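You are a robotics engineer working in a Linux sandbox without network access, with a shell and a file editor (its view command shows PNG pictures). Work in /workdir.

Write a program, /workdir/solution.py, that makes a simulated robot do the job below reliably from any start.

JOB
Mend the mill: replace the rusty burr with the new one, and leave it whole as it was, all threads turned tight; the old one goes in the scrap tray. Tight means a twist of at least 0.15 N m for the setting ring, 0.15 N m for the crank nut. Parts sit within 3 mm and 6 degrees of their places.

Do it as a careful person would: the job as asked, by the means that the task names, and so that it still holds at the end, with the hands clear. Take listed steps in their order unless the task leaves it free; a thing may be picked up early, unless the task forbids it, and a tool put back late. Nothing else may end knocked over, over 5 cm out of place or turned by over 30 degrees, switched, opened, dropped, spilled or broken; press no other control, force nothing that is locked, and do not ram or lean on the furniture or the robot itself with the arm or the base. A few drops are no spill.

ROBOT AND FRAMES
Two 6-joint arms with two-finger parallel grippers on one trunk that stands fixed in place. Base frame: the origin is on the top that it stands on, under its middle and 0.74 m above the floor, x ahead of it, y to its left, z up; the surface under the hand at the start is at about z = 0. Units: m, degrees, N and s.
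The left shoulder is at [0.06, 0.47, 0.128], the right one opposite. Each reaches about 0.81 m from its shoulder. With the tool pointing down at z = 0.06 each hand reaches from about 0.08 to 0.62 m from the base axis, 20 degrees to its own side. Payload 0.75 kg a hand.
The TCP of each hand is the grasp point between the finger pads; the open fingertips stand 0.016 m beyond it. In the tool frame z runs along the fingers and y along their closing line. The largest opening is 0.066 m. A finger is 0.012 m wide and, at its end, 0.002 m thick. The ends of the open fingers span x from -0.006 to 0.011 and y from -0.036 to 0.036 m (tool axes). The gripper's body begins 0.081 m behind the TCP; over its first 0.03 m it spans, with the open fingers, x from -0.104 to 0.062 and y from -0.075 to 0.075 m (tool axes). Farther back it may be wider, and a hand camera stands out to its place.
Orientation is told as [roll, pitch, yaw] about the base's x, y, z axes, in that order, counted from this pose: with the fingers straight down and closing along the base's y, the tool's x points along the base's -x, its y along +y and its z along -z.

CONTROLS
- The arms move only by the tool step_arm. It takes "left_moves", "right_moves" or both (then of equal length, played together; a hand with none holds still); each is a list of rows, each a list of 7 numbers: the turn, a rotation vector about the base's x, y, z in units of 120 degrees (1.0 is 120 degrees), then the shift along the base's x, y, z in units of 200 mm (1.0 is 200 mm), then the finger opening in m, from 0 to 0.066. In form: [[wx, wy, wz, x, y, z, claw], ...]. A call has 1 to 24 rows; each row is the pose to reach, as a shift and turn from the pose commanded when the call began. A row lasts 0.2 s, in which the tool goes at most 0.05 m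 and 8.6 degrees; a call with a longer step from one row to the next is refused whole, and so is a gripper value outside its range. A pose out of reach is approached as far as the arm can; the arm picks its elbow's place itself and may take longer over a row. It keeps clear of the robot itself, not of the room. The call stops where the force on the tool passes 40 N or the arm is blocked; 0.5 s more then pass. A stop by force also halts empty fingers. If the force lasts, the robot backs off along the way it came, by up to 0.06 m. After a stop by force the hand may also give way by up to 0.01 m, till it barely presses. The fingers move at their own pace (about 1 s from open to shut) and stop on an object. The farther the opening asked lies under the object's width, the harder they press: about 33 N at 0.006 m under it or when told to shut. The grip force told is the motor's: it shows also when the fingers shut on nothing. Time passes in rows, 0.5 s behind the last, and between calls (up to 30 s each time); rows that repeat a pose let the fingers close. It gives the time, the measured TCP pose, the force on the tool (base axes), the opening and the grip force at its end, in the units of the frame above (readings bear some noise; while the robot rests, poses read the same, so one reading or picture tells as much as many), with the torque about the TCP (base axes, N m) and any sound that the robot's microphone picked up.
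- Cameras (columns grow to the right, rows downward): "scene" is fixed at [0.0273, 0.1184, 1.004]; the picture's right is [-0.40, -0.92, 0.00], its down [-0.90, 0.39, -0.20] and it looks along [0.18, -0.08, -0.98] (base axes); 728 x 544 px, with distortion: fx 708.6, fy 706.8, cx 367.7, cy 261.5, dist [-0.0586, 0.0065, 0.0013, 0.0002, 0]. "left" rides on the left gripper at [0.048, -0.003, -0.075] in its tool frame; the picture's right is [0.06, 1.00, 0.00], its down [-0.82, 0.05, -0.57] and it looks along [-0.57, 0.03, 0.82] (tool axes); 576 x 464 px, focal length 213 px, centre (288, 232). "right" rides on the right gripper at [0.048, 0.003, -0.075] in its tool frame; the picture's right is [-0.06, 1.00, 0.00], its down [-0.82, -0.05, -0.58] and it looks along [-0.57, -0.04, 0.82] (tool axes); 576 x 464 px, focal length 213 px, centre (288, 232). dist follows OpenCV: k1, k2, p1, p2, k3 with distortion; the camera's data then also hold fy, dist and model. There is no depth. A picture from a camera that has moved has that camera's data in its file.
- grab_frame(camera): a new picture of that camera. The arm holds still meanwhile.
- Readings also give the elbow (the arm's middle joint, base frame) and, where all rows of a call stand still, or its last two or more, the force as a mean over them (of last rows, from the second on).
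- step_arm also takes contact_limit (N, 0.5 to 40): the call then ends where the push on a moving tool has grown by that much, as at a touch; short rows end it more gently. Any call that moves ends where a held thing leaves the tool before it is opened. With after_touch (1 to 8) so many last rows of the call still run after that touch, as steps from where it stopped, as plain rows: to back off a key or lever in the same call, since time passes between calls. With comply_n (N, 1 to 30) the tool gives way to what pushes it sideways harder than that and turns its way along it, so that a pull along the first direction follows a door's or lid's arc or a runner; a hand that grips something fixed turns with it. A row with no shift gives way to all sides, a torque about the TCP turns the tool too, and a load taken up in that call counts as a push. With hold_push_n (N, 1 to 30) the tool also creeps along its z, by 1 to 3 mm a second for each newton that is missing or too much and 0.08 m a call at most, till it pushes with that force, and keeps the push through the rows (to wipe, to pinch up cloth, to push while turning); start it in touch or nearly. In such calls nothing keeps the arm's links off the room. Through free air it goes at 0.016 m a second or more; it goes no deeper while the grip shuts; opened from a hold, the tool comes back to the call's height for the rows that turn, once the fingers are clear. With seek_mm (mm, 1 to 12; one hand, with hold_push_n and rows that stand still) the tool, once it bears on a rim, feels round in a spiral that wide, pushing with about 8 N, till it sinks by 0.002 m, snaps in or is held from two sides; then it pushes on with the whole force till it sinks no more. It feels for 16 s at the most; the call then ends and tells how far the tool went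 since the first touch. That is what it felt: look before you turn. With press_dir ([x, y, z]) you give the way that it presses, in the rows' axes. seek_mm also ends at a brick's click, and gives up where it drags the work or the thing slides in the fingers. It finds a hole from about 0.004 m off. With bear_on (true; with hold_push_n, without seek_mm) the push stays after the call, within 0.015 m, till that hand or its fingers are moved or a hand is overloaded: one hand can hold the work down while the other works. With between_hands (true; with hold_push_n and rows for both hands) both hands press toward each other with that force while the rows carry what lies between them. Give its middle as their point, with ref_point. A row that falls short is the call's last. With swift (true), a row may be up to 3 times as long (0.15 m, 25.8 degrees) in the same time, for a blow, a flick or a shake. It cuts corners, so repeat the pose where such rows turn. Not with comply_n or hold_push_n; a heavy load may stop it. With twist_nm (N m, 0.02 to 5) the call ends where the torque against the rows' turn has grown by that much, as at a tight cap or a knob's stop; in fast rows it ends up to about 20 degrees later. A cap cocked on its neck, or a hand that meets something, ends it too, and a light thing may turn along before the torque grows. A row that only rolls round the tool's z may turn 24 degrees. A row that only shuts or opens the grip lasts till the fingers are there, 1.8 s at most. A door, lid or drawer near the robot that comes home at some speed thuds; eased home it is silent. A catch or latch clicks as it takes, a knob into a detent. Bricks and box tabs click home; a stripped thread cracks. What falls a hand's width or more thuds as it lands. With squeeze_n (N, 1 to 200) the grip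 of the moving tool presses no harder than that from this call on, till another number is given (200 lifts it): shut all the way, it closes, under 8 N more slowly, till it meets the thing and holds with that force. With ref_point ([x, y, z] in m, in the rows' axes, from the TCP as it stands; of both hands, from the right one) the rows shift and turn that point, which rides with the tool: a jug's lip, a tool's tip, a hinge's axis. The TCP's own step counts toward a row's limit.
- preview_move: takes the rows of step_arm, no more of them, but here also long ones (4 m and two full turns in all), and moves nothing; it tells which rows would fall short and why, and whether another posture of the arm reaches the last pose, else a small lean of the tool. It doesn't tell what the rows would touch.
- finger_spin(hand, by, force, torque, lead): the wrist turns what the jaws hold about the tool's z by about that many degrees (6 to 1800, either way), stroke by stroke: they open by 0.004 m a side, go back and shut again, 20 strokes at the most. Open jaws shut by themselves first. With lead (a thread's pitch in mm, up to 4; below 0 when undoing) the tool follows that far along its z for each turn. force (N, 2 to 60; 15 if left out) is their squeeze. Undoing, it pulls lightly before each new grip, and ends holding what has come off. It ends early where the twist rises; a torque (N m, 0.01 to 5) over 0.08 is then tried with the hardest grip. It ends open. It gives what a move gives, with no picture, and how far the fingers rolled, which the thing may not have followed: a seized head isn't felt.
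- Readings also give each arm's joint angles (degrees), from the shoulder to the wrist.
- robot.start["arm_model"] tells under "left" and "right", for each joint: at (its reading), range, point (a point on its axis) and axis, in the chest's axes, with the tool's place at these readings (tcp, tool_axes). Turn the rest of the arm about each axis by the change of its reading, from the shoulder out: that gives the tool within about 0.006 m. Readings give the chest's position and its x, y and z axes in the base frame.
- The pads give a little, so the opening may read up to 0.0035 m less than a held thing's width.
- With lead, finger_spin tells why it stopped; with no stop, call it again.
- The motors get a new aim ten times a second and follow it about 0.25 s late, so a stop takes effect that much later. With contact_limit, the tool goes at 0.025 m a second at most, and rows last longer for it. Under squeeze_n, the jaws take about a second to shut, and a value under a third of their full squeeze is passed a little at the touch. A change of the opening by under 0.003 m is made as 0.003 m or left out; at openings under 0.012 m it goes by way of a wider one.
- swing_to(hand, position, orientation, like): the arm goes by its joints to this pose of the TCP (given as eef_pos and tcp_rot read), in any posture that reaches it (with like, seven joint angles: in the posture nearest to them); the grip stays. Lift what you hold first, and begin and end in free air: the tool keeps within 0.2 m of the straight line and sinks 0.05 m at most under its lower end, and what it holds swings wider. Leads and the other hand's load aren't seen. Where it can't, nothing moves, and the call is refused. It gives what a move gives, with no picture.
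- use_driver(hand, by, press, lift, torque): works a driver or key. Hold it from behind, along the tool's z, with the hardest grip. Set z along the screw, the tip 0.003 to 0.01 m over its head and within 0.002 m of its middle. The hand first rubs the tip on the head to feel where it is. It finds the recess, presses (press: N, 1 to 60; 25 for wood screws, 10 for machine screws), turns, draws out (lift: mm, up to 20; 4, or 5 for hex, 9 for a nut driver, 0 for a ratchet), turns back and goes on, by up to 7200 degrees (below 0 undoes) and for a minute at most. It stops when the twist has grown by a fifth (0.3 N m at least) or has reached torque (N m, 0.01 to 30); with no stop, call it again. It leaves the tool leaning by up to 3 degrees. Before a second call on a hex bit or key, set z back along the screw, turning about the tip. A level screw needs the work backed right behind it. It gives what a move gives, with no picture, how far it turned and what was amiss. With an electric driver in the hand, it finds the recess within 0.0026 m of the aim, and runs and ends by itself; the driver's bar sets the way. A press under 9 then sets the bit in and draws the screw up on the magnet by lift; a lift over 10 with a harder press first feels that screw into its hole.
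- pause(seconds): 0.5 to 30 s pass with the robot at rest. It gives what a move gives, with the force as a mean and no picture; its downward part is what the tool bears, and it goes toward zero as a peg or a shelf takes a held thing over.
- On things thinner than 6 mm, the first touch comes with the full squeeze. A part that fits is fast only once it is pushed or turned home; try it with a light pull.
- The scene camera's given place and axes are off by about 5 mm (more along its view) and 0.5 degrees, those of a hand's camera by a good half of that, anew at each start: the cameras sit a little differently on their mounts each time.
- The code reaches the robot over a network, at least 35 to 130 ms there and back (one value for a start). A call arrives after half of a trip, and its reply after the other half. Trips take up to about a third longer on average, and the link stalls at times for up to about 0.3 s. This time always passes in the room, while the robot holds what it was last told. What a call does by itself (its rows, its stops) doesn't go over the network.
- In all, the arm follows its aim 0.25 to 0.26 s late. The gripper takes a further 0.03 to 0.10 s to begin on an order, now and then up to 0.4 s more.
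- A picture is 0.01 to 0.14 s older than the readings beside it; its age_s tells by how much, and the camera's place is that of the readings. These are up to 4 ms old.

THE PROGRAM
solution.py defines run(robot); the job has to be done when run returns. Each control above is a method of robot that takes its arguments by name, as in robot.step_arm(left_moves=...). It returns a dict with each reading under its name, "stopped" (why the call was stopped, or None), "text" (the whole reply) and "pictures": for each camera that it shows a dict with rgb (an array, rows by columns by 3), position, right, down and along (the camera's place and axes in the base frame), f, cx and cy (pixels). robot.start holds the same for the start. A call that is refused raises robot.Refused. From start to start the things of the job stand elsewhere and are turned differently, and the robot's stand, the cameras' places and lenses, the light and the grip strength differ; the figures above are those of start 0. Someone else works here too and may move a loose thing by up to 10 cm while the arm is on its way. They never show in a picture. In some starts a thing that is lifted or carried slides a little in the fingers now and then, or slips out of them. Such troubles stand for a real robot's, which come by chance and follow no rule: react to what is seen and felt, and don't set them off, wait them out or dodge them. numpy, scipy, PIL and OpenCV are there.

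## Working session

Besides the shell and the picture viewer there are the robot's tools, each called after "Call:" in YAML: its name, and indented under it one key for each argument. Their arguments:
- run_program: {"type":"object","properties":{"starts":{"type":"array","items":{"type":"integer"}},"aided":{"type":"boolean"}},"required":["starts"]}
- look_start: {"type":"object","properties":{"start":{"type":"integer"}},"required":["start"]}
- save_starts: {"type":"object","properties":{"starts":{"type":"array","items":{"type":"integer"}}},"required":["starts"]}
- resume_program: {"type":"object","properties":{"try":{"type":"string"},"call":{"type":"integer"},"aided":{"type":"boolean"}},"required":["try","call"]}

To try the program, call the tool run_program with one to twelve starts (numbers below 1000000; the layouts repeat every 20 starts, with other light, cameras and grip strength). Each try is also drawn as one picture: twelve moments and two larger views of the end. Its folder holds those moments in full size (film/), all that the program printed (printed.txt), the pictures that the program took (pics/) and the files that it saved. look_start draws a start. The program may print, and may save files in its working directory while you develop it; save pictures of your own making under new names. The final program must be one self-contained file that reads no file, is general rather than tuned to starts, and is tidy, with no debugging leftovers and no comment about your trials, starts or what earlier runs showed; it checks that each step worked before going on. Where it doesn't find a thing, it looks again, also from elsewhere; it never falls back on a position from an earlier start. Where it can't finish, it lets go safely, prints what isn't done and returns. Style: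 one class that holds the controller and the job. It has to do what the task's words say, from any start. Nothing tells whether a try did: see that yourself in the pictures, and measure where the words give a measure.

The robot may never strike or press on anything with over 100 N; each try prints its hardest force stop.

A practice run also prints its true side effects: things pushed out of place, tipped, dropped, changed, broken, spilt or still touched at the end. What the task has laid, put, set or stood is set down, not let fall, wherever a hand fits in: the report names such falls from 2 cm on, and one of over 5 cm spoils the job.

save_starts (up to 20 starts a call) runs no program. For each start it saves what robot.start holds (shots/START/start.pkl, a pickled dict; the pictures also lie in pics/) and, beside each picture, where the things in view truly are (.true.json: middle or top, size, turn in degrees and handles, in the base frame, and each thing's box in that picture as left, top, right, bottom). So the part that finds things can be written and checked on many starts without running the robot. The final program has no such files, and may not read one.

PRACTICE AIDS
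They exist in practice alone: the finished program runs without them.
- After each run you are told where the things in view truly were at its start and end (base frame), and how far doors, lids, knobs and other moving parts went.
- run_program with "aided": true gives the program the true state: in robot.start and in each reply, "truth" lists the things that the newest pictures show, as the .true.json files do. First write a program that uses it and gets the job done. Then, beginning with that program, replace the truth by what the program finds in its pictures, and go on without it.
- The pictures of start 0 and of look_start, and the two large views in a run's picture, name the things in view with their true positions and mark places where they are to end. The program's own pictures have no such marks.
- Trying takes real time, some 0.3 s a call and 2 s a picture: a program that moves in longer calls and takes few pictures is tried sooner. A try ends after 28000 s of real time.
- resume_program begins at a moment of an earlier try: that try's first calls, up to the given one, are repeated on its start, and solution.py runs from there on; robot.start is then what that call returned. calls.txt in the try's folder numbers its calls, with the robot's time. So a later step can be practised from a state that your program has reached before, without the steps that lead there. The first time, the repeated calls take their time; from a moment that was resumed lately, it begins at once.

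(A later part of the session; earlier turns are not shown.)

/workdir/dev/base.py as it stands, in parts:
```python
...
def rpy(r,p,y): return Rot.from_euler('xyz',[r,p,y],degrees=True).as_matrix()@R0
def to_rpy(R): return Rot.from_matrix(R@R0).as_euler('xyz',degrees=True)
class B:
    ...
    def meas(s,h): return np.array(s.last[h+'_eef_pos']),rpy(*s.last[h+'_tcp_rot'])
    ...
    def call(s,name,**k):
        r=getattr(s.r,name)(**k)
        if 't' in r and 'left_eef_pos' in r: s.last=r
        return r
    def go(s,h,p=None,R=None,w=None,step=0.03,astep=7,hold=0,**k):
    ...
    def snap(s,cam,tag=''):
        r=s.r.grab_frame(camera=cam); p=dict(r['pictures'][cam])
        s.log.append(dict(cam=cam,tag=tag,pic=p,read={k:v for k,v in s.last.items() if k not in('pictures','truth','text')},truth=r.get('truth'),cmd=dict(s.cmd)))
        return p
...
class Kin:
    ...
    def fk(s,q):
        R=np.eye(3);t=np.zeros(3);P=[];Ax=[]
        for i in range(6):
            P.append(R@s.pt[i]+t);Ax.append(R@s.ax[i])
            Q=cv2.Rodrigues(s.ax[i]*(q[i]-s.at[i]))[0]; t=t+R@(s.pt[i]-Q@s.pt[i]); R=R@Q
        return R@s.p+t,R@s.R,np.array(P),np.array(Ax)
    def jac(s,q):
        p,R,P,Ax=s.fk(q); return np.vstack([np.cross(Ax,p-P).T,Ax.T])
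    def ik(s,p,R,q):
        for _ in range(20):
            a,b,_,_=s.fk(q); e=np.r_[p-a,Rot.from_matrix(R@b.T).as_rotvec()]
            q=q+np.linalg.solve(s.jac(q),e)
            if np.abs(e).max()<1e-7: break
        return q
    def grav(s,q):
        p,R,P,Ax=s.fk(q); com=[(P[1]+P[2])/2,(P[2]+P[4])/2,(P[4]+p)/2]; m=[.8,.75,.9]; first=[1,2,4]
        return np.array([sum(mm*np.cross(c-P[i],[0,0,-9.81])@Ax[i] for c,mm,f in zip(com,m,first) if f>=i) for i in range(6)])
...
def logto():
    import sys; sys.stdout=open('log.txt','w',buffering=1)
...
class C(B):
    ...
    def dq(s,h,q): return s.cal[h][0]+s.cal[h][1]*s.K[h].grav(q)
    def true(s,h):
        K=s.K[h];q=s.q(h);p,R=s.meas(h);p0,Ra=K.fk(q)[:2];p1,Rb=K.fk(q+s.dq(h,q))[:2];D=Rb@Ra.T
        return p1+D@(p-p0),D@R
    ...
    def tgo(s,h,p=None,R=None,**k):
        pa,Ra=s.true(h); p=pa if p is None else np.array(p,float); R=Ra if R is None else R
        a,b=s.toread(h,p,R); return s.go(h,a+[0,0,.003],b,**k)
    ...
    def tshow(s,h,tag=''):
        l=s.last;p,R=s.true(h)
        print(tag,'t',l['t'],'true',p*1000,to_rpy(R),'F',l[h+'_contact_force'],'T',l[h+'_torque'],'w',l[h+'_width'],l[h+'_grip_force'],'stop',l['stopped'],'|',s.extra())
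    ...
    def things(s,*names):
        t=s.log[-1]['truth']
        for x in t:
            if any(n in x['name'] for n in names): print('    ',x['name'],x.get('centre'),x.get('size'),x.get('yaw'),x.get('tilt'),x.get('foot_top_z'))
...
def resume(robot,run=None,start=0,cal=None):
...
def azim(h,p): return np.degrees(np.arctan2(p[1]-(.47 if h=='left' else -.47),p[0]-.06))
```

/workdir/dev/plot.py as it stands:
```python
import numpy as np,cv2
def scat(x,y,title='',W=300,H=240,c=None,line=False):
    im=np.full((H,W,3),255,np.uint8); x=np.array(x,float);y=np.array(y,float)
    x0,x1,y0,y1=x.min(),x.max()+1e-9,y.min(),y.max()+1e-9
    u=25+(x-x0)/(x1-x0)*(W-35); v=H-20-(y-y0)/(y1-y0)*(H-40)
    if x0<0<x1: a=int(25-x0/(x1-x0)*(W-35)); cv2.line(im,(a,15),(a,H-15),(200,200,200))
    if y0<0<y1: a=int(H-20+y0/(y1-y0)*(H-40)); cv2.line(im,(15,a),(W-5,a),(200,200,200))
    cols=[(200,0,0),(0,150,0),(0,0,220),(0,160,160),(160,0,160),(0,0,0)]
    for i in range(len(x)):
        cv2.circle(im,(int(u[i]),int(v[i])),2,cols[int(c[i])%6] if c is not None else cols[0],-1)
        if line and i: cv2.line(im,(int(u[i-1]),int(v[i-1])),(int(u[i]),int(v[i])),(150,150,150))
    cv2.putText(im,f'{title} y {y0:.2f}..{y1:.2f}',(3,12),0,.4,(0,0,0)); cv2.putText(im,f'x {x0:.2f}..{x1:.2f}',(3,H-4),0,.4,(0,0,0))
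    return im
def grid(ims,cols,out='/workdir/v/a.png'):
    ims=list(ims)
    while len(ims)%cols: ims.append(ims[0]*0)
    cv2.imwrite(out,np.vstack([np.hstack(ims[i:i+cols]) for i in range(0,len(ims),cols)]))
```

View /workdir/v/a.png

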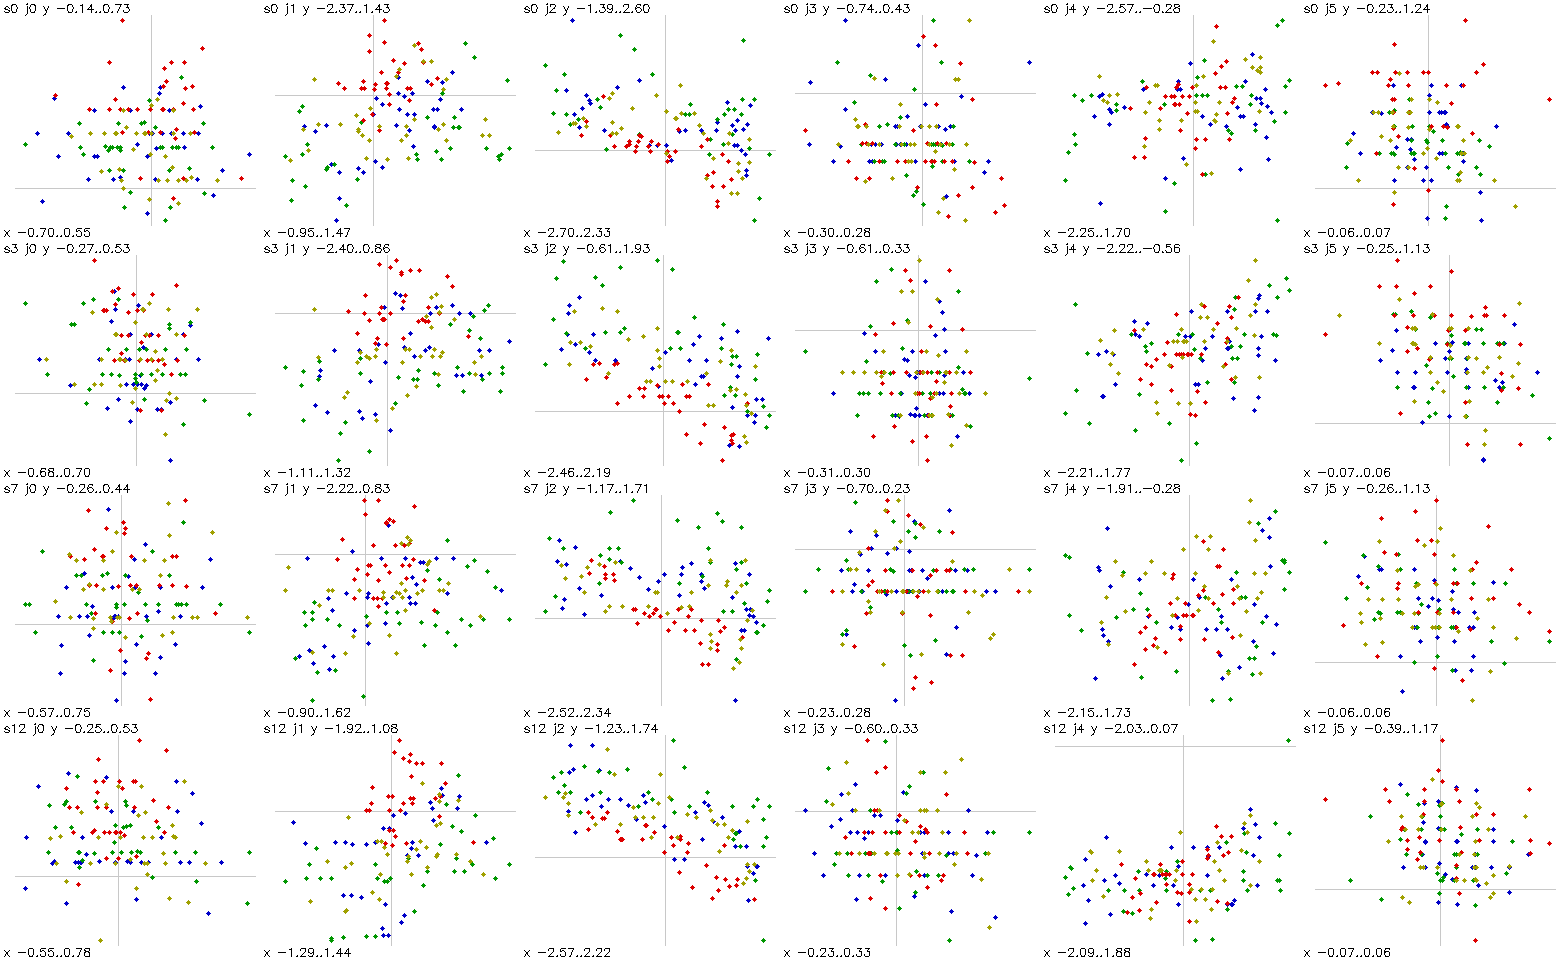

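```bash
cd /workdir; cat > dev/e13.py <<'EOF'
def run(robot):
    logto()
    b=B(robot); K={h:Kin(robot.start,h) for h in('left','right')}
    rng=np.random.default_rng(0); D=[]; h='right'
    def rec(tag): D.append((tag,dict(b.cmd),{k:v for k,v in b.last.items() if k not in('pictures','truth')}))
    r=b.call('swing_to',hand='left',position=[.3,.3,.25],orientation=[0,0,0]); print(r['text'])
    r=b.call('swing_to',hand=h,position=[.36,-.22,.24],orientation=[0,0,30]); print(r['text'])
    b.cmd[h]=(np.array([.36,-.22,.24]),rpy(0,0,30)); rec('swing')
    for c in ([.47,-.22,.16],[.50,-.22,.17],[.40,-.40,.11]):
        c=np.array(c); az=azim(h,c)
        b.go(h,c,rpy(0,-3,az)); rec('go')
        q0=K[h].ik(*b.cmd[h],np.radians(b.last[h+'_joint angles'])[J])
        sg=np.array([.5,1,-1,.7,.7,1])
        for a in np.r_[np.arange(0,1.5,.15),np.arange(1.5,-1.5,-.15),np.arange(-1.5,.01,.15)]:
            b.go(h,*K[h].fk(q0+np.radians(a*sg))[:2]); rec('tri')
        for i in range(25):
            b.go(h,*K[h].fk(q0+np.radians(rng.normal(size=6)*.8))[:2],hold=i%2); rec('rand')
        for i in range(6):
            b.go(h,c+[0,0,.04*(i%2)],rpy(0,-3,az),step=[.03,.01,.005][i//2]); rec('vert')
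        for a in (150,-300,300,-300,150,24,-24,24,-24):
            b.roll(h,a); rec('roll')
        b.go(h,c+[-.03,-.03,.03])
    pickle.dump((robot.start['arm_model'],D),open('log.pkl','wb'))
EOF
cat dev/base.py dev/e13.py > solution.py
```

```text
(no output)
```

Call:
run_program:
  starts: [0,3,7,12]
  aided: true

```text
start 0: the program ran to its end; ended at 268 s after 251 calls; force stops 0; side effects: none; picture: runs/014_start0/film.png
truly, at the start (base frame, m): spice mill box middle [0.21, 0.0, 0.08], turned 63.0 degrees; new burr middle [0.321, -0.212, 0.029], turned 34.0 degrees; mill crank middle [0.23, 0.037, 0.157], turned 63.0 degrees; setting ring middle [0.21, 0.0, 0.132], turned 63.0 degrees; crank nut middle [0.21, 0.0, 0.161], turned 63.0 degrees; rusty burr middle [0.21, 0.0, 0.091], turned 63.0 degrees; scrap tray top [0.291, 0.189, 0.004], turned 97.0 degrees; scrap tray middle [0.291, 0.189, 0.012], turned 97.0 degrees; mill parts board middle [0.308, -0.257, 0.009], turned 90.0 degrees
truly, at the end (base frame, m): spice mill box middle [0.21, 0.0, 0.08], turned 63.0 degrees; new burr middle [0.321, -0.212, 0.029], turned 34.0 degrees; mill crank middle [0.23, 0.037, 0.157], turned 63.0 degrees; setting ring middle [0.21, 0.0, 0.132], turned 63.0 degrees; crank nut middle [0.21, 0.0, 0.161], turned 63.0 degrees; rusty burr middle [0.21, 0.0, 0.091], turned 63.0 degrees; scrap tray top [0.291, 0.189, 0.004], turned 97.0 degrees; mill parts board middle [0.308, -0.257, 0.009], turned 90.0 degrees; scrap tray middle [0.291, 0.189, 0.012], turned 97.0 degrees

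start 3: the program ran to its end; ended at 274 s after 251 calls; force stops 0; side effects: none; picture: runs/014_start3/film.png
truly, at the start (base frame, m): spice mill box middle [0.224, -0.005, 0.08], turned 118.0 degrees; new burr middle [0.115, -0.154, 0.021], turned -96.0 degrees; mill spring middle [0.224, -0.005, 0.12], turned 118.0 degrees; mill crank middle [0.204, 0.032, 0.157], turned 118.0 degrees; setting ring middle [0.224, -0.005, 0.132], turned 118.0 degrees; crank nut middle [0.224, -0.005, 0.161], turned 118.0 degrees; rusty burr middle [0.224, -0.005, 0.091], turned 118.0 degrees; scrap tray top [0.151, 0.165, 0.004], turned 95.0 degrees; scrap tray middle [0.151, 0.165, 0.012], turned 95.0 degrees; mill parts board middle [0.262, -0.241, 0.009], turned 88.0 degrees
truly, at the end (base frame, m): spice mill box middle [0.224, -0.005, 0.08], turned 118.0 degrees; new burr middle [0.115, -0.154, 0.021], turned -96.0 degrees; mill spring middle [0.224, -0.005, 0.12], turned 118.0 degrees; mill crank middle [0.204, 0.032, 0.157], turned 118.0 degrees; setting ring middle [0.224, -0.005, 0.132], turned 118.0 degrees; crank nut middle [0.224, -0.005, 0.161], turned 118.0 degrees; rusty burr middle [0.224, -0.005, 0.091], turned 118.0 degrees; scrap tray top [0.151, 0.165, 0.004], turned 95.0 degrees; mill parts board middle [0.262, -0.241, 0.009], turned 88.0 degrees; scrap tray middle [0.151, 0.165, 0.012], turned 95.0 degrees

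start 7: the program ran to its end; ended at 271 s after 251 calls; force stops 0; side effects: none; picture: runs/014_start7/film.png
truly, at the start (base frame, m): spice mill box middle [0.162, -0.028, 0.08], turned 132.0 degrees; new burr middle [0.194, -0.272, 0.029], turned 29.0 degrees; mill crank middle [0.134, 0.003, 0.157], turned 132.0 degrees; setting ring middle [0.162, -0.028, 0.132], turned 132.0 degrees; crank nut middle [0.162, -0.028, 0.161], turned 132.0 degrees; rusty burr middle [0.162, -0.028, 0.091], turned 132.0 degrees; scrap tray top [0.335, 0.171, 0.004], turned 68.0 degrees; scrap tray middle [0.335, 0.171, 0.012], turned 68.0 degrees; mill parts board middle [0.279, -0.265, 0.009], turned 88.0 degrees
truly, at the end (base frame, m): spice mill box middle [0.162, -0.028, 0.08], turned 132.0 degrees; new burr middle [0.194, -0.272, 0.029], turned 29.0 degrees; mill crank middle [0.134, 0.003, 0.157], turned 132.0 degrees; setting ring middle [0.162, -0.028, 0.132], turned 132.0 degrees; crank nut middle [0.162, -0.028, 0.161], turned 132.0 degrees; rusty burr middle [0.162, -0.028, 0.091], turned 132.0 degrees; scrap tray top [0.335, 0.171, 0.004], turned 68.0 degrees; mill parts board middle [0.279, -0.265, 0.009], turned 88.0 degrees; scrap tray middle [0.335, 0.171, 0.012], turned 68.0 degrees

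start 12: the program ran to its end; ended at 274 s after 251 calls; force stops 0; side effects: none; picture: runs/014_start12/film.png
truly, at the start (base frame, m): spice mill box middle [0.174, -0.013, 0.08], turned 123.0 degrees; new burr middle [0.209, -0.173, 0.029], turned 131.0 degrees; mill crank middle [0.151, 0.022, 0.157], turned 123.0 degrees; setting ring middle [0.174, -0.013, 0.132], turned 123.0 degrees; crank nut middle [0.174, -0.013, 0.161], turned 123.0 degrees; rusty burr middle [0.174, -0.013, 0.091], turned 123.0 degrees; scrap tray top [0.318, 0.153, 0.004], turned 104.0 degrees; scrap tray middle [0.318, 0.153, 0.012], turned 104.0 degrees; mill parts board middle [0.296, -0.257, 0.009], turned 97.0 degrees
truly, at the end (base frame, m): spice mill box middle [0.174, -0.013, 0.08], turned 123.0 degrees; new burr middle [0.209, -0.173, 0.029], turned 131.0 degrees; mill crank middle [0.151, 0.022, 0.157], turned 123.0 degrees; setting ring middle [0.174, -0.013, 0.132], turned 123.0 degrees; crank nut middle [0.174, -0.013, 0.161], turned 123.0 degrees; rusty burr middle [0.174, -0.013, 0.091], turned 123.0 degrees; scrap tray top [0.318, 0.153, 0.004], turned 104.0 degrees; mill parts board middle [0.296, -0.257, 0.009], turned 97.0 degrees; scrap tray middle [0.318, 0.153, 0.012], turned 104.0 degrees
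```

```bash
cd /workdir; head -40 runs/014_start0/log.txt | cut -c1-200; cat > dev/a8.py <<'EOF'
import sys; sys.path.insert(0,'dev')
from base import *
from plot import *
def load(s,run='014'):
    am,D=pickle.load(open(f'runs/{run}_start{s}/log.pkl','rb')); st=pickle.load(open(f'shots/{s}/start.pkl','rb')); K=Kin(st,'right')
    QC=[];Q=[];G=[];T=[];F=[]
    for tag,cmd,r in D:
        q=np.radians(r['right_joint angles'])[J]
        QC.append(np.degrees(K.ik(*cmd['right'],q))); Q.append(np.degrees(q)); G.append(K.grav(q)); T.append(tag);F.append(K.jac(q).T@np.r_[r['right_contact_force'],r['right_torque']])
    return K,np.array(QC),np.array(Q),np.array(G),np.array(T),np.array(F)
if __name__=='__main__':
  ims=[]
  for s in(0,7):
    K,QC,Q,G,T,F=load(s); i0=np.where(T=='go')[0]
    for i in i0[[0,2]]:
        for j in range(6): ims.append(scat(QC[i:i+42,j]-QC[i,j],(QC-Q)[i:i+42,j],f's{s} j{j}',W=260,line=True,c=np.arange(42)//11))
  grid(ims,6)
EOF
python3 dev/a8.py
```

```text
t: 1.4
left_eef_pos: [0.3011, 0.2978, 0.2443]
left_tcp_rot: [0.6, 0.9, -0.1]
left_contact_force: [3.7, -3.2, 3.3]
left_torque: [0.06, 0.14, 0.02]
left_width: 0.066
left_grip_force: 0.1
left_joint angles: [35.5, -11.2, 0.0, 99.2, 0.0, 93.1, 35.3]
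left_elbow: [0.0601, 0.47, 0.4341]
right_eef_pos: [0.2813, -0.0654, 0.2668]
right_tcp_rot: [-0.7, 0.4, 0.2]
right_contact_force: [-2.0, -2.6, -1.9]
right_torque: [0.08, -0.07, -0.03]
right_width: 0.066
right_grip_force: 0.1
right_joint angles: [61.3, 24.3, 0.0, 48.2, 0.0, 108.3, 61.1]
right_elbow: [0.145, -0.314, 0.3771]
chest position: [0.0, -0.0, 0.128]
chest axes: [[1.0, 0.0, 0.0], [0.0, 1.0, 0.0], [0.0, 0.0, 1.0]]
t: 2.9
left_eef_pos: [0.3008, 0.298, 0.244]
left_tcp_rot: [0.6, 0.9, -0.2]
left_contact_force: [3.8, -3.4, 2.1]
left_torque: [0.02, 0.1, 0.0]
left_width: 0.066
left_grip_force: 0.0
left_joint angles: [35.5, -11.2, 0.0, 99.3, 0.0, 93.0, 35.3]
left_elbow: [0.0601, 0.47, 0.4341]
right_eef_pos: [0.3614, -0.2181, 0.2296]
right_tcp_rot: [-0.4, 2.0, 29.7]
right_contact_force: [4.6, 4.0, 2.0]
right_torque: [-0.08, 0.1, -0.03]
right_width: 0.066
right_grip_force: 0.1
right_joint angles: [39.9, 7.9, 0.0, 79.7, 0.0, 94.5, 10.1]
right_elbow: [0.1369, -0.406, 0.4171]
chest position: [0.0, -0.0, 0.128]
chest axes: [[1.0, 0.0, 0.0], [0.0, 1.0, 0.0], [0.0, 0.0, 1.0]]
```

View /workdir/v/a.png

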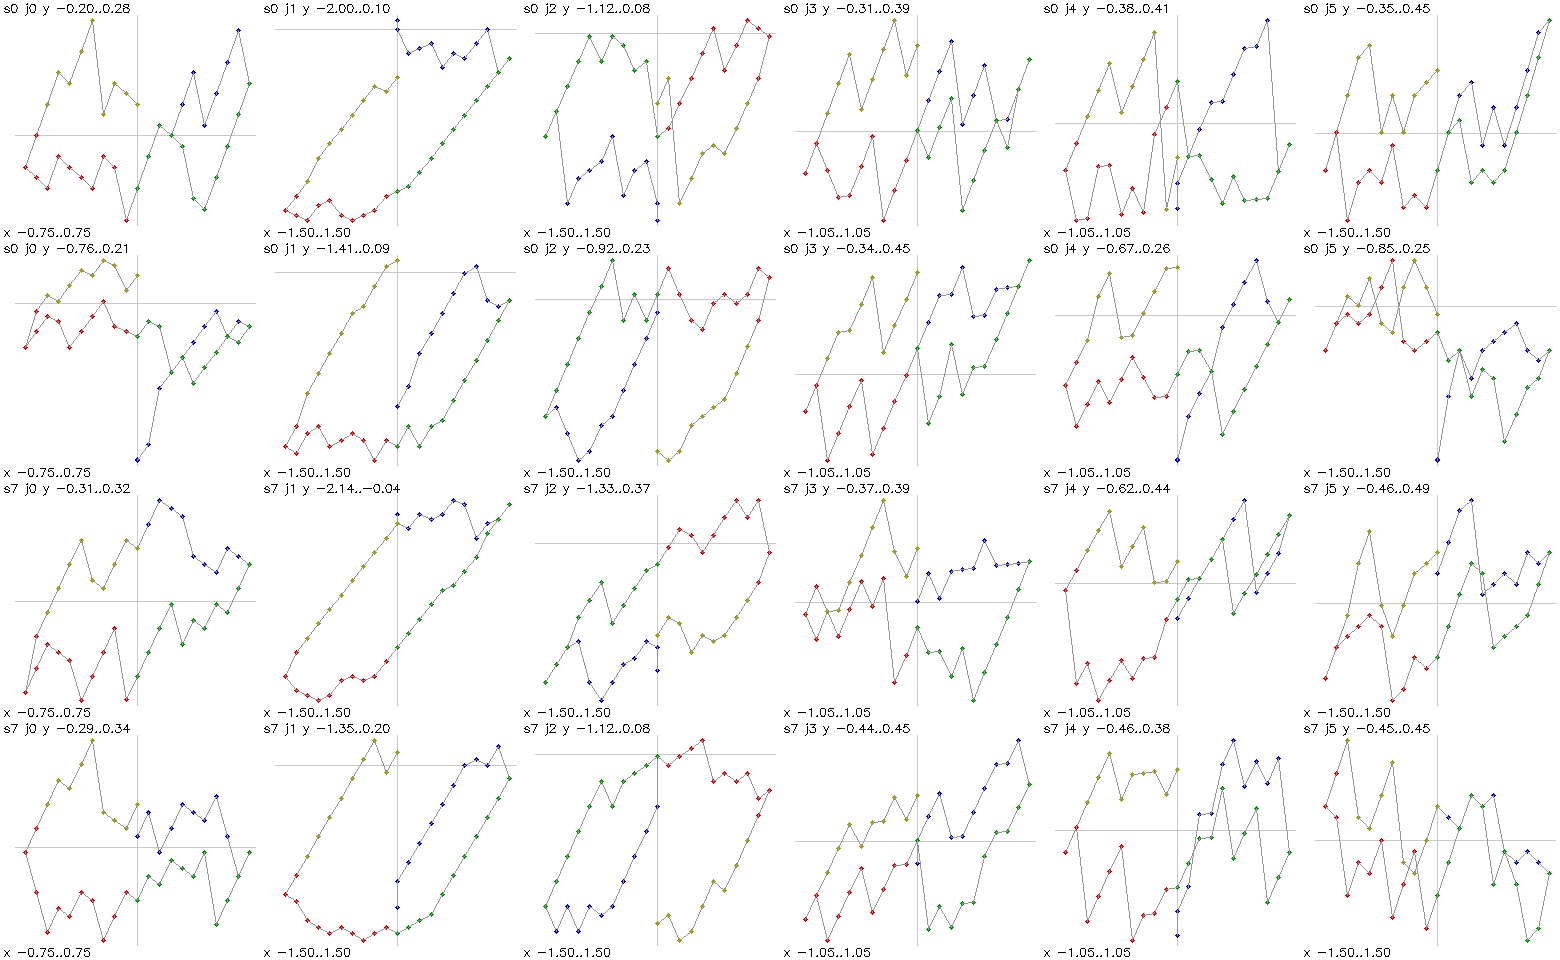

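```bash
cd /workdir; cat > dev/a9.py <<'EOF'
from a8 import *
for s in(0,12):
    K,QC,Q,G,T,F=load(s)
    for i in range(1,len(T)):
        if T[i] in('vert','roll','go'):
            e=(K.fk(np.radians(Q[i]))[0]-K.fk(np.radians(QC[i]))[0])*1000; a=np.radians(Q[i,0]); e=np.array([e[0]*np.cos(a)+e[1]*np.sin(a),-e[0]*np.sin(a)+e[1]*np.cos(a),e[2]])
            print(s,T[i],'dq',(QC[i]-QC[i-1]).round(0),'e',QC[i]-Q[i],'g',G[i,1:3],'rtz',e.round(1))
    if s==0: continue
ims=[]
for s in(0,3,7,12):
    K,QC,Q,G,T,F=load(s); i=np.where(T=='rand')[0]
    for j in range(6): ims.append(scat(Q[i,j]-Q[i-1,j],(QC-Q)[i,j],f's{s} j{j}',W=260,c=np.arange(len(i))//25))
grid(ims,6)
EOF
cd dev; cd ..; PYTHONPATH=dev python3 dev/a9.py | head -70
```

```text
Traceback (most recent call last):
  File "/workdir/dev/a9.py", line 1, in <module>
    from a8 import *
  File "/workdir/dev/a8.py", line 2, in <module>
    from base import *
  File "/workdir/dev/base.py", line 46, in <module>
    import cv2
ModuleNotFoundError: No module named 'cv2'
```

View /workdir/v/a.png

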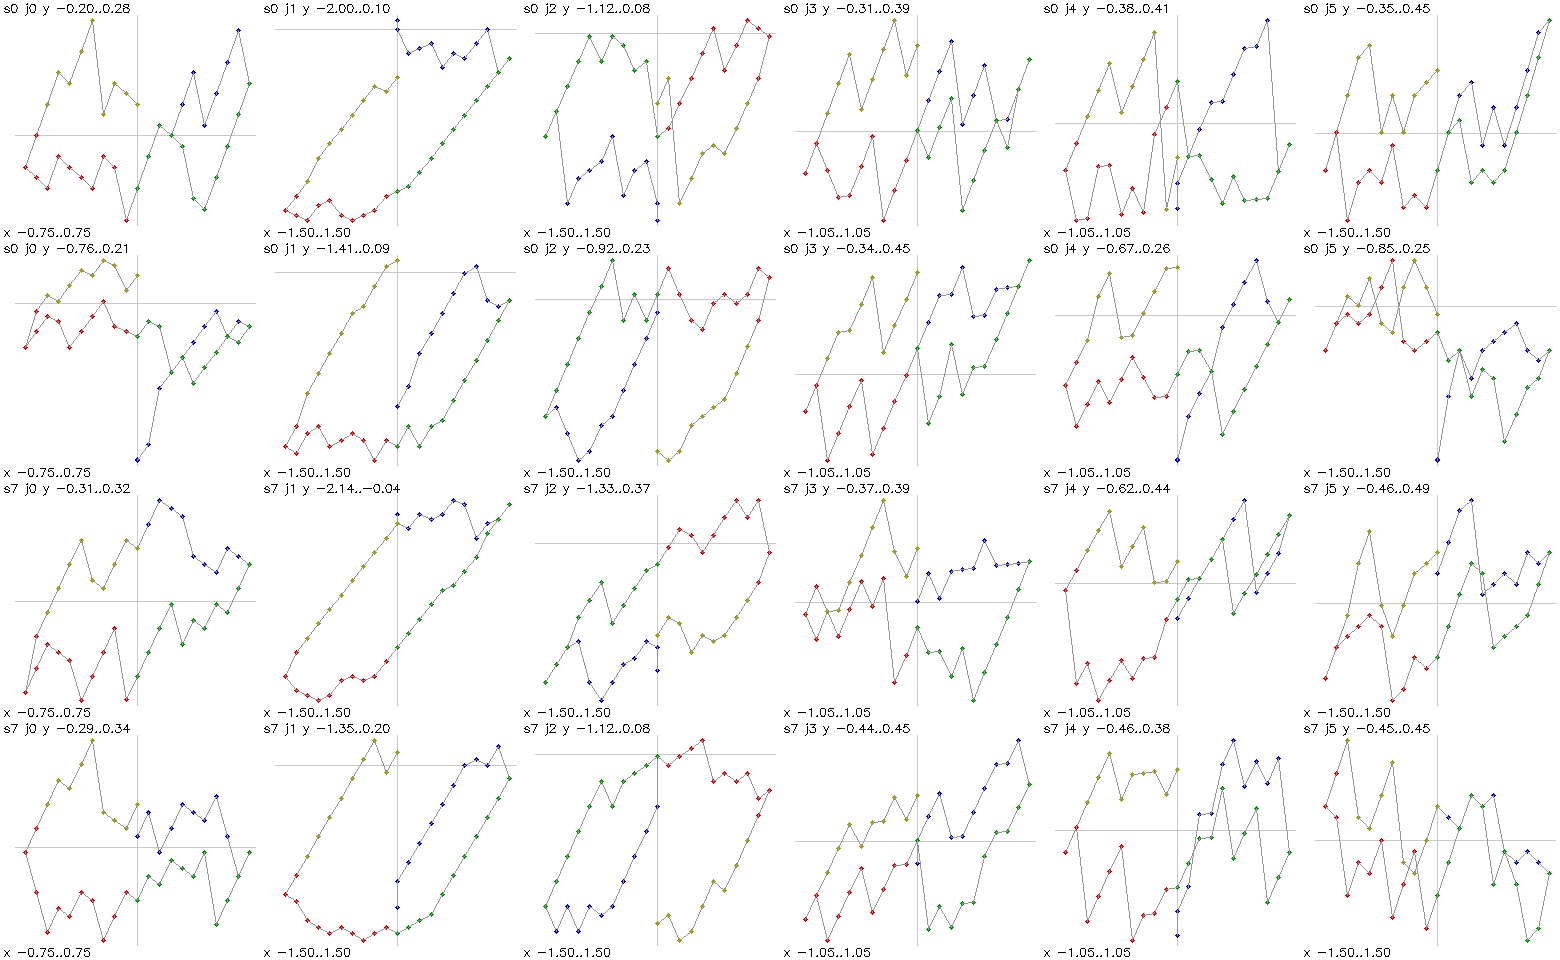

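```bash
cd /workdir; python3 dev/a9.py | head -66
```

```text
0 go dq [ -8.  17.  -9.  -0. -11. -10.] e [-0.12  0.1  -1.12  0.   -0.33 -0.15] g [ 7.19  3.76] rtz [-5.6  1.  -5.2]
0 vert dq [-0.  0.  2.  0.  1. -1.] e [-0.02 -1.6   0.58  0.   -0.13 -0.05] g [ 7.34  3.76] rtz [  2.6   0.2 -10.3]
0 vert dq [-0. -0. -8. -0.  8. -0.] e [-0.02 -1.67 -0.35  0.   -0.13  0.05] g [ 7.34  3.76] rtz [  0.3   0.2 -15.9]
0 vert dq [ 0.  0.  8.  0. -8.  0.] e [-0.02 -1.6   0.18  0.   -0.53 -0.05] g [ 7.32  3.75] rtz [ -0.4   0.2 -12.5]
0 vert dq [-0. -0. -8. -0.  8. -0.] e [-0.02 -1.57 -0.35  0.    0.07  0.05] g [ 7.33  3.77] rtz [  0.9   0.2 -15. ]
0 vert dq [ 0.  0.  8.  0. -8.  0.] e [-0.02 -1.5  -0.02  0.   -0.23 -0.05] g [ 7.32  3.75] rtz [ -0.2   0.2 -12.7]
0 vert dq [-0. -0. -8. -0.  8. -0.] e [-0.02 -1.47 -0.75  0.    0.07  0.05] g [ 7.32  3.76] rtz [ -0.6   0.2 -16.3]
0 roll dq [   0.   -0.    0.   -0.   -0. -150.] e [-0.01 -1.5  -0.4   0.08 -0.14  0.06] g [ 7.32  3.77] rtz [ -0.1  -0.2 -14.7]
0 roll dq [ -0.  -0.   0.   0.  -0. 300.] e [ 0.08 -1.41 -0.29 -0.07 -0.24  0.35] g [ 7.32  3.77] rtz [ -0.2  -0.4 -13.4]
0 roll dq [   0.    0.   -0.   -0.    0. -300.] e [-0.01 -1.4  -0.4   0.18 -0.24 -0.24] g [ 7.31  3.77] rtz [ -0.5  -0.5 -13.9]
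0 roll dq [ -0.  -0.   0.   0.  -0. 300.] e [ 0.08 -1.31 -0.49 -0.07 -0.14  0.15] g [ 7.31  3.77] rtz [ -0.6  -0.4 -13.6]
0 roll dq [  -0.    0.   -0.   -0.    0. -150.] e [ 0.08 -1.27 -0.55  0.1  -0.03 -0.15] g [ 7.31  3.77] rtz [ -0.4  -1.  -13.6]
0 roll dq [  0.   0.  -0.  -0.  -0. -24.] e [ 0.08 -1.27 -0.55  0.08  0.07 -0.14] g [ 7.31  3.77] rtz [ -0.1  -1.  -13.6]
0 roll dq [-0. -0.  0.  0.  0. 24.] e [ 0.08 -1.17 -0.65  0.    0.07  0.25] g [ 7.3   3.77] rtz [ -0.5  -0.6 -13.3]
0 roll dq [  0.   0.  -0.  -0.  -0. -24.] e [ 0.08 -1.17 -0.65 -0.02  0.07 -0.04] g [ 7.3   3.77] rtz [ -0.6  -0.6 -13.3]
0 roll dq [-0. -0.  0.  0.  0. 24.] e [ 0.08 -1.17 -0.65  0.1   0.07 -0.05] g [ 7.3   3.77] rtz [ -0.5  -1.  -13.3]
0 go dq [-2.  6. -4.  0. -2.  0.] e [ 0.01 -0.22 -1.5   0.1   0.67  0.35] g [ 7.74  3.78] rtz [-2.7 -0.4 -9.9]
0 vert dq [ 1. -0.  0. -0.  1. -1.] e [ 0.11 -1.42 -0.3   0.    0.17 -0.35] g [ 7.83  3.77] rtz [  0.4  -1.  -14.2]
0 vert dq [-0.  1. -9. -0.  8. -0.] e [ 0.01 -0.41 -2.27  0.    0.83 -0.05] g [ 7.8   3.74] rtz [ -2.8  -0.1 -15.5]
0 vert dq [ 0. -1.  9.  0. -8.  0.] e [ 0.01 -1.42 -0.2   0.   -0.03 -0.05] g [ 7.83  3.77] rtz [  0.1  -0.1 -13.6]
0 vert dq [-0.  1. -9. -0.  8. -0.] e [-0.09 -0.31 -1.37  0.    0.43  0.05] g [ 7.79  3.74] rtz [-1.8  0.8 -9.9]
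0 vert dq [ 0. -1.  9.  0. -8.  0.] e [ 0.01 -1.42  0.1   0.1  -0.33 -0.05] g [ 7.83  3.77] rtz [  0.1  -0.4 -12.1]
0 vert dq [-0.  1. -9. -0.  8. -0.] e [-0.09 -0.31 -1.37  0.1   0.43 -0.05] g [ 7.79  3.74] rtz [-1.8  0.5 -9.9]
0 roll dq [   0.   -0.    0.   -0.   -0. -150.] e [-0.08 -0.55 -0.5   0.08  0.01 -0.34] g [ 7.8   3.74] rtz [-0.6  0.5 -7.5]
0 roll dq [ -0.  -0.   0.   0.  -0. 300.] e [-0.09 -0.55 -0.69  0.03  0.1   0.06] g [ 7.8   3.74] rtz [-0.7  0.7 -8.5]
0 roll dq [   0.    0.   -0.   -0.    0. -300.] e [-0.08 -0.75 -1.    0.08  0.31 -0.04] g [ 7.82  3.74] rtz [ -0.6   0.5 -11.9]
0 roll dq [ -0.  -0.   0.   0.  -0. 300.] e [ 0.01 -0.75 -0.69  0.03  0.2  -0.04] g [ 7.82  3.74] rtz [ -0.1  -0.2 -10.3]
0 roll dq [  -0.    0.   -0.   -0.    0. -150.] e [ 0.01 -0.71 -1.17  0.    0.53 -0.15] g [ 7.82  3.74] rtz [ -0.4  -0.1 -12.4]
0 roll dq [  0.   0.  -0.  -0.  -0. -24.] e [ 0.01 -0.71 -0.67 -0.02  0.02 -0.24] g [ 7.82  3.74] rtz [-0.8 -0.  -9.8]
0 roll dq [-0. -0.  0.  0.  0. 24.] e [ 0.01 -0.71 -0.57  0.1  -0.07 -0.05] g [ 7.82  3.74] rtz [-0.8 -0.4 -9.3]
0 roll dq [  0.   0.  -0.  -0.  -0. -24.] e [ 0.01 -0.71 -0.17 -0.02  0.02 -0.04] g [ 7.82  3.74] rtz [ 0.6 -0.  -7.1]
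0 roll dq [-0. -0.  0.  0.  0. 24.] e [ 0.01 -0.71 -0.37  0.1  -0.17  0.25] g [ 7.82  3.74] rtz [-0.6 -0.4 -8.2]
0 go dq [-18. -29.  62.   0. -33.  -0.] e [-0.76 -1.01  0.03  0.1  -0.67 -0.85] g [ 4.78  3.44] rtz [-2.5  4.3 -6. ]
0 vert dq [-1. -1.  0. -0. -0.  0.] e [-0.16 -1.01 -0.37  0.   -0.57 -0.35] g [ 4.76  3.43] rtz [-4.5  1.  -7.9]
0 vert dq [-0. -3. -5. -0.  8. -0.] e [-0.26 -1.53 -0.27  0.   -0.56 -0.25] g [ 4.71  3.59] rtz [ -2.8   1.6 -10.6]
0 vert dq [ 0.  3.  5.  0. -8.  0.] e [-0.16  0.09 -0.17  0.1  -0.27 -0.25] g [ 4.71  3.49] rtz [-1.9  0.7 -0.3]
0 vert dq [-0. -3. -5. -0.  8. -0.] e [-0.16 -1.13 -0.97  0.    0.34 -0.15] g [ 4.68  3.59] rtz [ -3.3   1.  -11.7]
0 vert dq [ 0.  3.  5.  0. -8.  0.] e [-0.16 -0.11 -0.07  0.1  -0.27 -0.25] g [ 4.72  3.48] rtz [-1.4  0.7 -1. ]
0 vert dq [-0. -3. -5. -0.  8. -0.] e [-0.16 -1.33 -0.97  0.1   0.44 -0.15] g [ 4.69  3.59] rtz [ -2.9   0.7 -12.9]
0 roll dq [   0.   -0.    0.   -0.   -0. -150.] e [-0.15 -1.15 -0.54  0.08 -0.15 -0.42] g [ 4.68  3.6 ] rtz [-2.8  0.7 -9.7]
0 roll dq [ -0.  -0.   0.   0.  -0. 300.] e [-0.16 -0.96 -0.53  0.13 -0.05 -0.15] g [ 4.67  3.61] rtz [-2.5  0.6 -8.5]
0 roll dq [   0.    0.   -0.   -0.    0. -300.] e [-0.05 -0.95 -0.54  0.08  0.05 -0.52] g [ 4.67  3.61] rtz [-2.2  0.  -8.5]
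0 roll dq [ -0.  -0.   0.   0.  -0. 300.] e [ 0.04 -0.86 -0.53  0.03  0.05 -0.25] g [ 4.66  3.61] rtz [-2.2 -0.3 -7.9]
0 roll dq [  -0.    0.   -0.   -0.    0. -150.] e [ 0.04 -0.83 -0.57  0.    0.04 -0.35] g [ 4.66  3.61] rtz [-2.4 -0.2 -7.9]
0 roll dq [  0.   0.  -0.  -0.  -0. -24.] e [-0.06 -0.83 -0.57  0.08  0.14 -0.43] g [ 4.66  3.62] rtz [-2.1  0.1 -7.9]
0 roll dq [-0. -0.  0.  0.  0. 24.] e [-0.06 -0.83 -0.57  0.1  -0.06 -0.05] g [ 4.66  3.61] rtz [-2.7  0.  -7.9]
0 roll dq [  0.   0.  -0.  -0.  -0. -24.] e [-0.06 -0.73 -0.57 -0.02  0.14 -0.23] g [ 4.66  3.62] rtz [-2.1  0.4 -7.3]
0 roll dq [-0. -0.  0.  0.  0. 24.] e [ 0.04 -0.73 -0.57  0.    0.04  0.35] g [ 4.66  3.62] rtz [-2.4 -0.2 -7.3]
12 go dq [ -8.  17.  -9.  -0. -11. -10.] e [-0.11 -0.39 -0.85 -0.1  -0.31 -0.42] g [ 7.23  3.76] rtz [-4.2  1.2 -7.8]
12 vert dq [-0.  0.  2.  0.  1. -1.] e [-0.31 -1.29  0.15  0.1  -0.01 -0.22] g [ 7.31  3.76] rtz [  1.2   2.2 -10. ]
12 vert dq [ 0. -0. -8. -0.  8.  0.] e [-0.31 -1.36 -1.19  0.1   0.39 -0.22] g [ 7.31  3.76] rtz [ -1.    2.2 -17.7]
12 vert dq [-0.  0.  8.  0. -8. -0.] e [-0.21 -1.29 -0.05  0.1  -0.11 -0.12] g [ 7.31  3.76] rtz [  0.    1.4 -11.1]
12 vert dq [ 0. -0. -8. -0.  8.  0.] e [-0.21 -1.26 -0.99  0.1   0.29 -0.12] g [ 7.31  3.77] rtz [ -0.8   1.4 -15.8]
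12 vert dq [-0.  0.  8.  0. -8. -0.] e [-0.21 -1.19 -0.25  0.1  -0.11 -0.12] g [ 7.3   3.76] rtz [ -0.8   1.4 -11.3]
12 vert dq [ 0. -0. -8. -0.  8.  0.] e [-0.21 -1.26 -0.99  0.1   0.19 -0.12] g [ 7.31  3.77] rtz [ -1.1   1.4 -15.8]
12 roll dq [   0.   -0.    0.   -0.   -0. -150.] e [-0.1  -1.19 -0.74 -0.02 -0.01  0.08] g [ 7.3   3.77] rtz [ -1.1   0.9 -13.9]
12 roll dq [ -0.  -0.   0.   0.   0. 300.] e [-0.11 -1.19 -0.43  0.13 -0.11  0.17] g [ 7.3   3.77] rtz [ -0.4   0.5 -12.3]
12 roll dq [   0.    0.   -0.   -0.   -0. -300.] e [-0.   -1.09 -0.54  0.08  0.09 -0.42] g [ 7.3   3.77] rtz [ -0.2  -0.3 -12. ]
12 roll dq [ -0.  -0.   0.   0.   0. 300.] e [-0.11 -1.09 -0.53  0.13 -0.11  0.17] g [ 7.29  3.77] rtz [ -0.9   0.5 -12. ]
12 roll dq [   0.    0.   -0.   -0.    0. -150.] e [-0.01 -1.06 -0.69 -0.1   0.09 -0.12] g [ 7.29  3.77] rtz [ -0.7   0.4 -12.5]
12 roll dq [  0.  -0.   0.  -0.  -0. -24.] e [-0.   -1.06 -0.58 -0.12 -0.11 -0.32] g [ 7.29  3.77] rtz [ -1.1   0.4 -12. ]
12 roll dq [-0.  0. -0.  0.  0. 24.] e [-0.01 -1.06 -0.59  0.1   0.09  0.28] g [ 7.29  3.77] rtz [ -0.4  -0.3 -12. ]
12 roll dq [  0.  -0.   0.  -0.  -0. -24.] e [-0.   -1.06 -0.58  0.18 -0.01 -0.42] g [ 7.29  3.77] rtz [ -0.7  -0.6 -12. ]
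12 roll dq [-0.  0. -0.  0.  0. 24.] e [-0.01 -1.06 -0.59  0.1  -0.01  0.08] g [ 7.29  3.77] rtz [ -0.7  -0.3 -12. ]
12 go dq [-2.  6. -4.  0. -2. -0.] e [-0.18 -0.11 -1.34  0.    0.1   0.18] g [ 7.73  3.78] rtz [-4.2  1.6 -8.2]
12 vert dq [ 1. -0.  0. -0.  1. -1.] e [ 0.12 -1.31 -0.44 -0.1   0.3  -0.22] g [ 7.82  3.78] rtz [  0.3  -0.7 -13.9]Exception ignored on flushing sys.stdout:
BrokenPipeError: [Errno 32] Broken pipe
```

```bash
cd /workdir; cat >> dev/base.py <<'EOF'
SAG=np.radians([0,-.14,-.15,0,-.5,0])
def _cmdfor(s,h,p,R):
    K=s.K[h];q=s.q(h);pa,Ra=s.true(h); rv=Rot.from_matrix(R@Ra.T).as_rotvec()
    for t in np.linspace(0.1,1,10): q=K.ik(pa+(p-pa)*t,Rot.from_rotvec(rv*t).as_matrix()@Ra,q)
    return K.fk(q-s.dq(h,q)+SAG*K.grav(q))[:2]
def _tgo(s,h,p=None,R=None,**k):
    pa,Ra=s.true(h); p=pa if p is None else np.array(p,float); R=Ra if R is None else R
    return s.go(h,*s.cmdfor(h,p,R),**k)
def _wiggle(s,h,amp=1.):
    K=s.K[h];Jm=K.jac(s.q(h));rows=[]
    for a in (1,-1,.7,-.7,.4,-.4,0):
        d=Jm@(np.radians([.25,0,0,.4,.4,2])*a*amp); rows.append([*map(float,np.degrees(d[3:])/120),*map(float,d[:3]/.2),s.w[h]])
    return s.call('step_arm',**{h+'_moves':rows})
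def _aim(s,h,p,R,n=4,tol=.0006):
    p=np.array(p,float); bias=np.zeros(3)
    for i in range(n):
        s.tgo(h,p+bias,R); s.wiggle(h); a,b=s.true(h); e=p-a
        print('   aim',e*1000,Rot.from_matrix(R@b.T).as_rotvec(degrees=True))
        if np.hypot(*e[:2])<tol: break
        bias[:2]+=e[:2]*.7
    return bias
def _resync(s,h):
    p,R=s.meas(h); p=p+[0,0,.012]; s.call('swing_to',hand=h,position=p.tolist(),orientation=to_rpy(R).tolist(),like=s.last[h+'_joint angles']); s.cmd[h]=(p,R)
C.cmdfor=_cmdfor;C.tgo=_tgo;C.wiggle=_wiggle;C.aim=_aim;C.resync=_resync
def T(t,name): return [x for x in t if x['name']==name and 'centre' in x][0]
EOF
cat > dev/e14.py <<'EOF'
def pick(b,h,P,z,R,w,n):
    P=np.array([*P,0.]); b.tgo(h,P+[0,0,.19],R,w=w); b.tgo(h,P+[0,0,z+.04],R); b.snap(h,'before'); bias=b.aim(h,P+[0,0,z+.02],R); b.tgo(h,P+bias+[0,0,z-.003],R,step=.01); b.tshow(h,'at')
    b.grip(h,0,squeeze_n=n); b.tshow(h,'shut'); b.tgo(h,P+[0,0,.1],R); b.tgo(h,P+[0,0,.22],R)
def insert(b,h,m,R,name,z0,zs,off=(0,0)):
    b.tgo(h,m+[0,0,z0+.008],R); t=b.peek(name,'box',cam=h); b.snap(h,'held'); b.snap('left','held')
    e=np.array(T(t,name)['centre'])-b.true(h)[0]; e[2]=0
    if name=='mill crank': e=e-0.042*np.array([np.cos(np.radians(T(t,name)['yaw'])),np.sin(np.radians(T(t,name)['yaw'])),0])
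    print('in hand',e*1000)
    m=m-e+[*off,0]; bias=b.aim(h,m+[0,0,z0],R); b.peek(name,'box',cam=h)
    for z in zs:
        b.tgo(h,m+bias+[0,0,z],R,step=.005); b.tshow(h,'down %.3f'%z); b.peek(name,'box',cam='left')
    return m+bias
def run(robot):
    b=resume(robot,'013_start0'); h='right'; b.resync(h)
    m=np.array([.210,-.003,0]); R=rpy(0,0,72)
    pick(b,h,(.318,-.298),.052,rpy(0,0,110),.034,25)
    insert(b,h,m,R,'new burr',.212,(.195,.185,.175,.16,.14,.12,.108))
    b.grip(h,.034); b.tgo(h,m+[0,0,.19],R); b.snap(h); b.snap('left'); b.things('new burr')
    pick(b,h,(.305,-.255),.028,rpy(0,0,72),.03,8)
    insert(b,h,m,R,'mill spring',.188,(.17,.16,.145,.13,.126))
    b.grip(h,.034); b.tgo(h,m+[0,0,.19],R); b.snap(h); b.snap('left'); b.things('spring')
    pick(b,h,(.348,-.233),.027,rpy(0,0,120),.045,25)
    b.tgo(h,m+[0,0,.2],rpy(0,0,120)); b.roll(h,85)
    b.mark('ring above')
    insert(b,h,m,rpy(0,0,205),'setting ring',.187,(.172,.165,.158,.152,.147,.143))
    b.mark('ring on')
EOF
cat dev/base.py dev/e14.py > solution.py
```

```text
(no output)
```

Call:
resume_program:
  try: "013_start0"
  call: 300
  aided: true

```text
start 0: the program ran to its end; ended at 460 s after 127 calls; force stops 0; side effects: ml ring is still touched; picture: runs/015_start0/film.png
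truly, at the start (base frame, m): spice mill box middle [0.21, 0.0, 0.08], turned 63.0 degrees; new burr middle [0.321, -0.212, 0.029], turned 34.0 degrees; mill crank middle [0.23, 0.037, 0.157], turned 63.0 degrees; setting ring middle [0.21, 0.0, 0.132], turned 63.0 degrees; crank nut middle [0.21, 0.0, 0.161], turned 63.0 degrees; rusty burr middle [0.21, 0.0, 0.091], turned 63.0 degrees; scrap tray top [0.291, 0.189, 0.004], turned 97.0 degrees; scrap tray middle [0.291, 0.189, 0.012], turned 97.0 degrees; mill parts board middle [0.308, -0.257, 0.009], turned 90.0 degrees
truly, at the end (base frame, m): spice mill box middle [0.21, -0.003, 0.08], turned 80.0 degrees; new burr middle [0.21, -0.002, 0.091], turned -3.0 degrees; mill spring middle [0.21, -0.003, 0.12], turned 50.0 degrees; mill crank middle [0.272, -0.198, 0.028], turned 72.0 degrees; setting ring middle [0.21, -0.003, 0.137], turned -98.0 degrees; crank nut middle [0.26, -0.3, 0.02], turned 166.0 degrees; rusty burr middle [0.197, -0.261, 0.021], turned 63.0 degrees; scrap tray top [0.291, 0.189, 0.004], turned 97.0 degrees; scrap tray middle [0.291, 0.189, 0.012], turned 97.0 degrees; mill parts board middle [0.309, -0.257, 0.009], turned 90.0 degrees
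```

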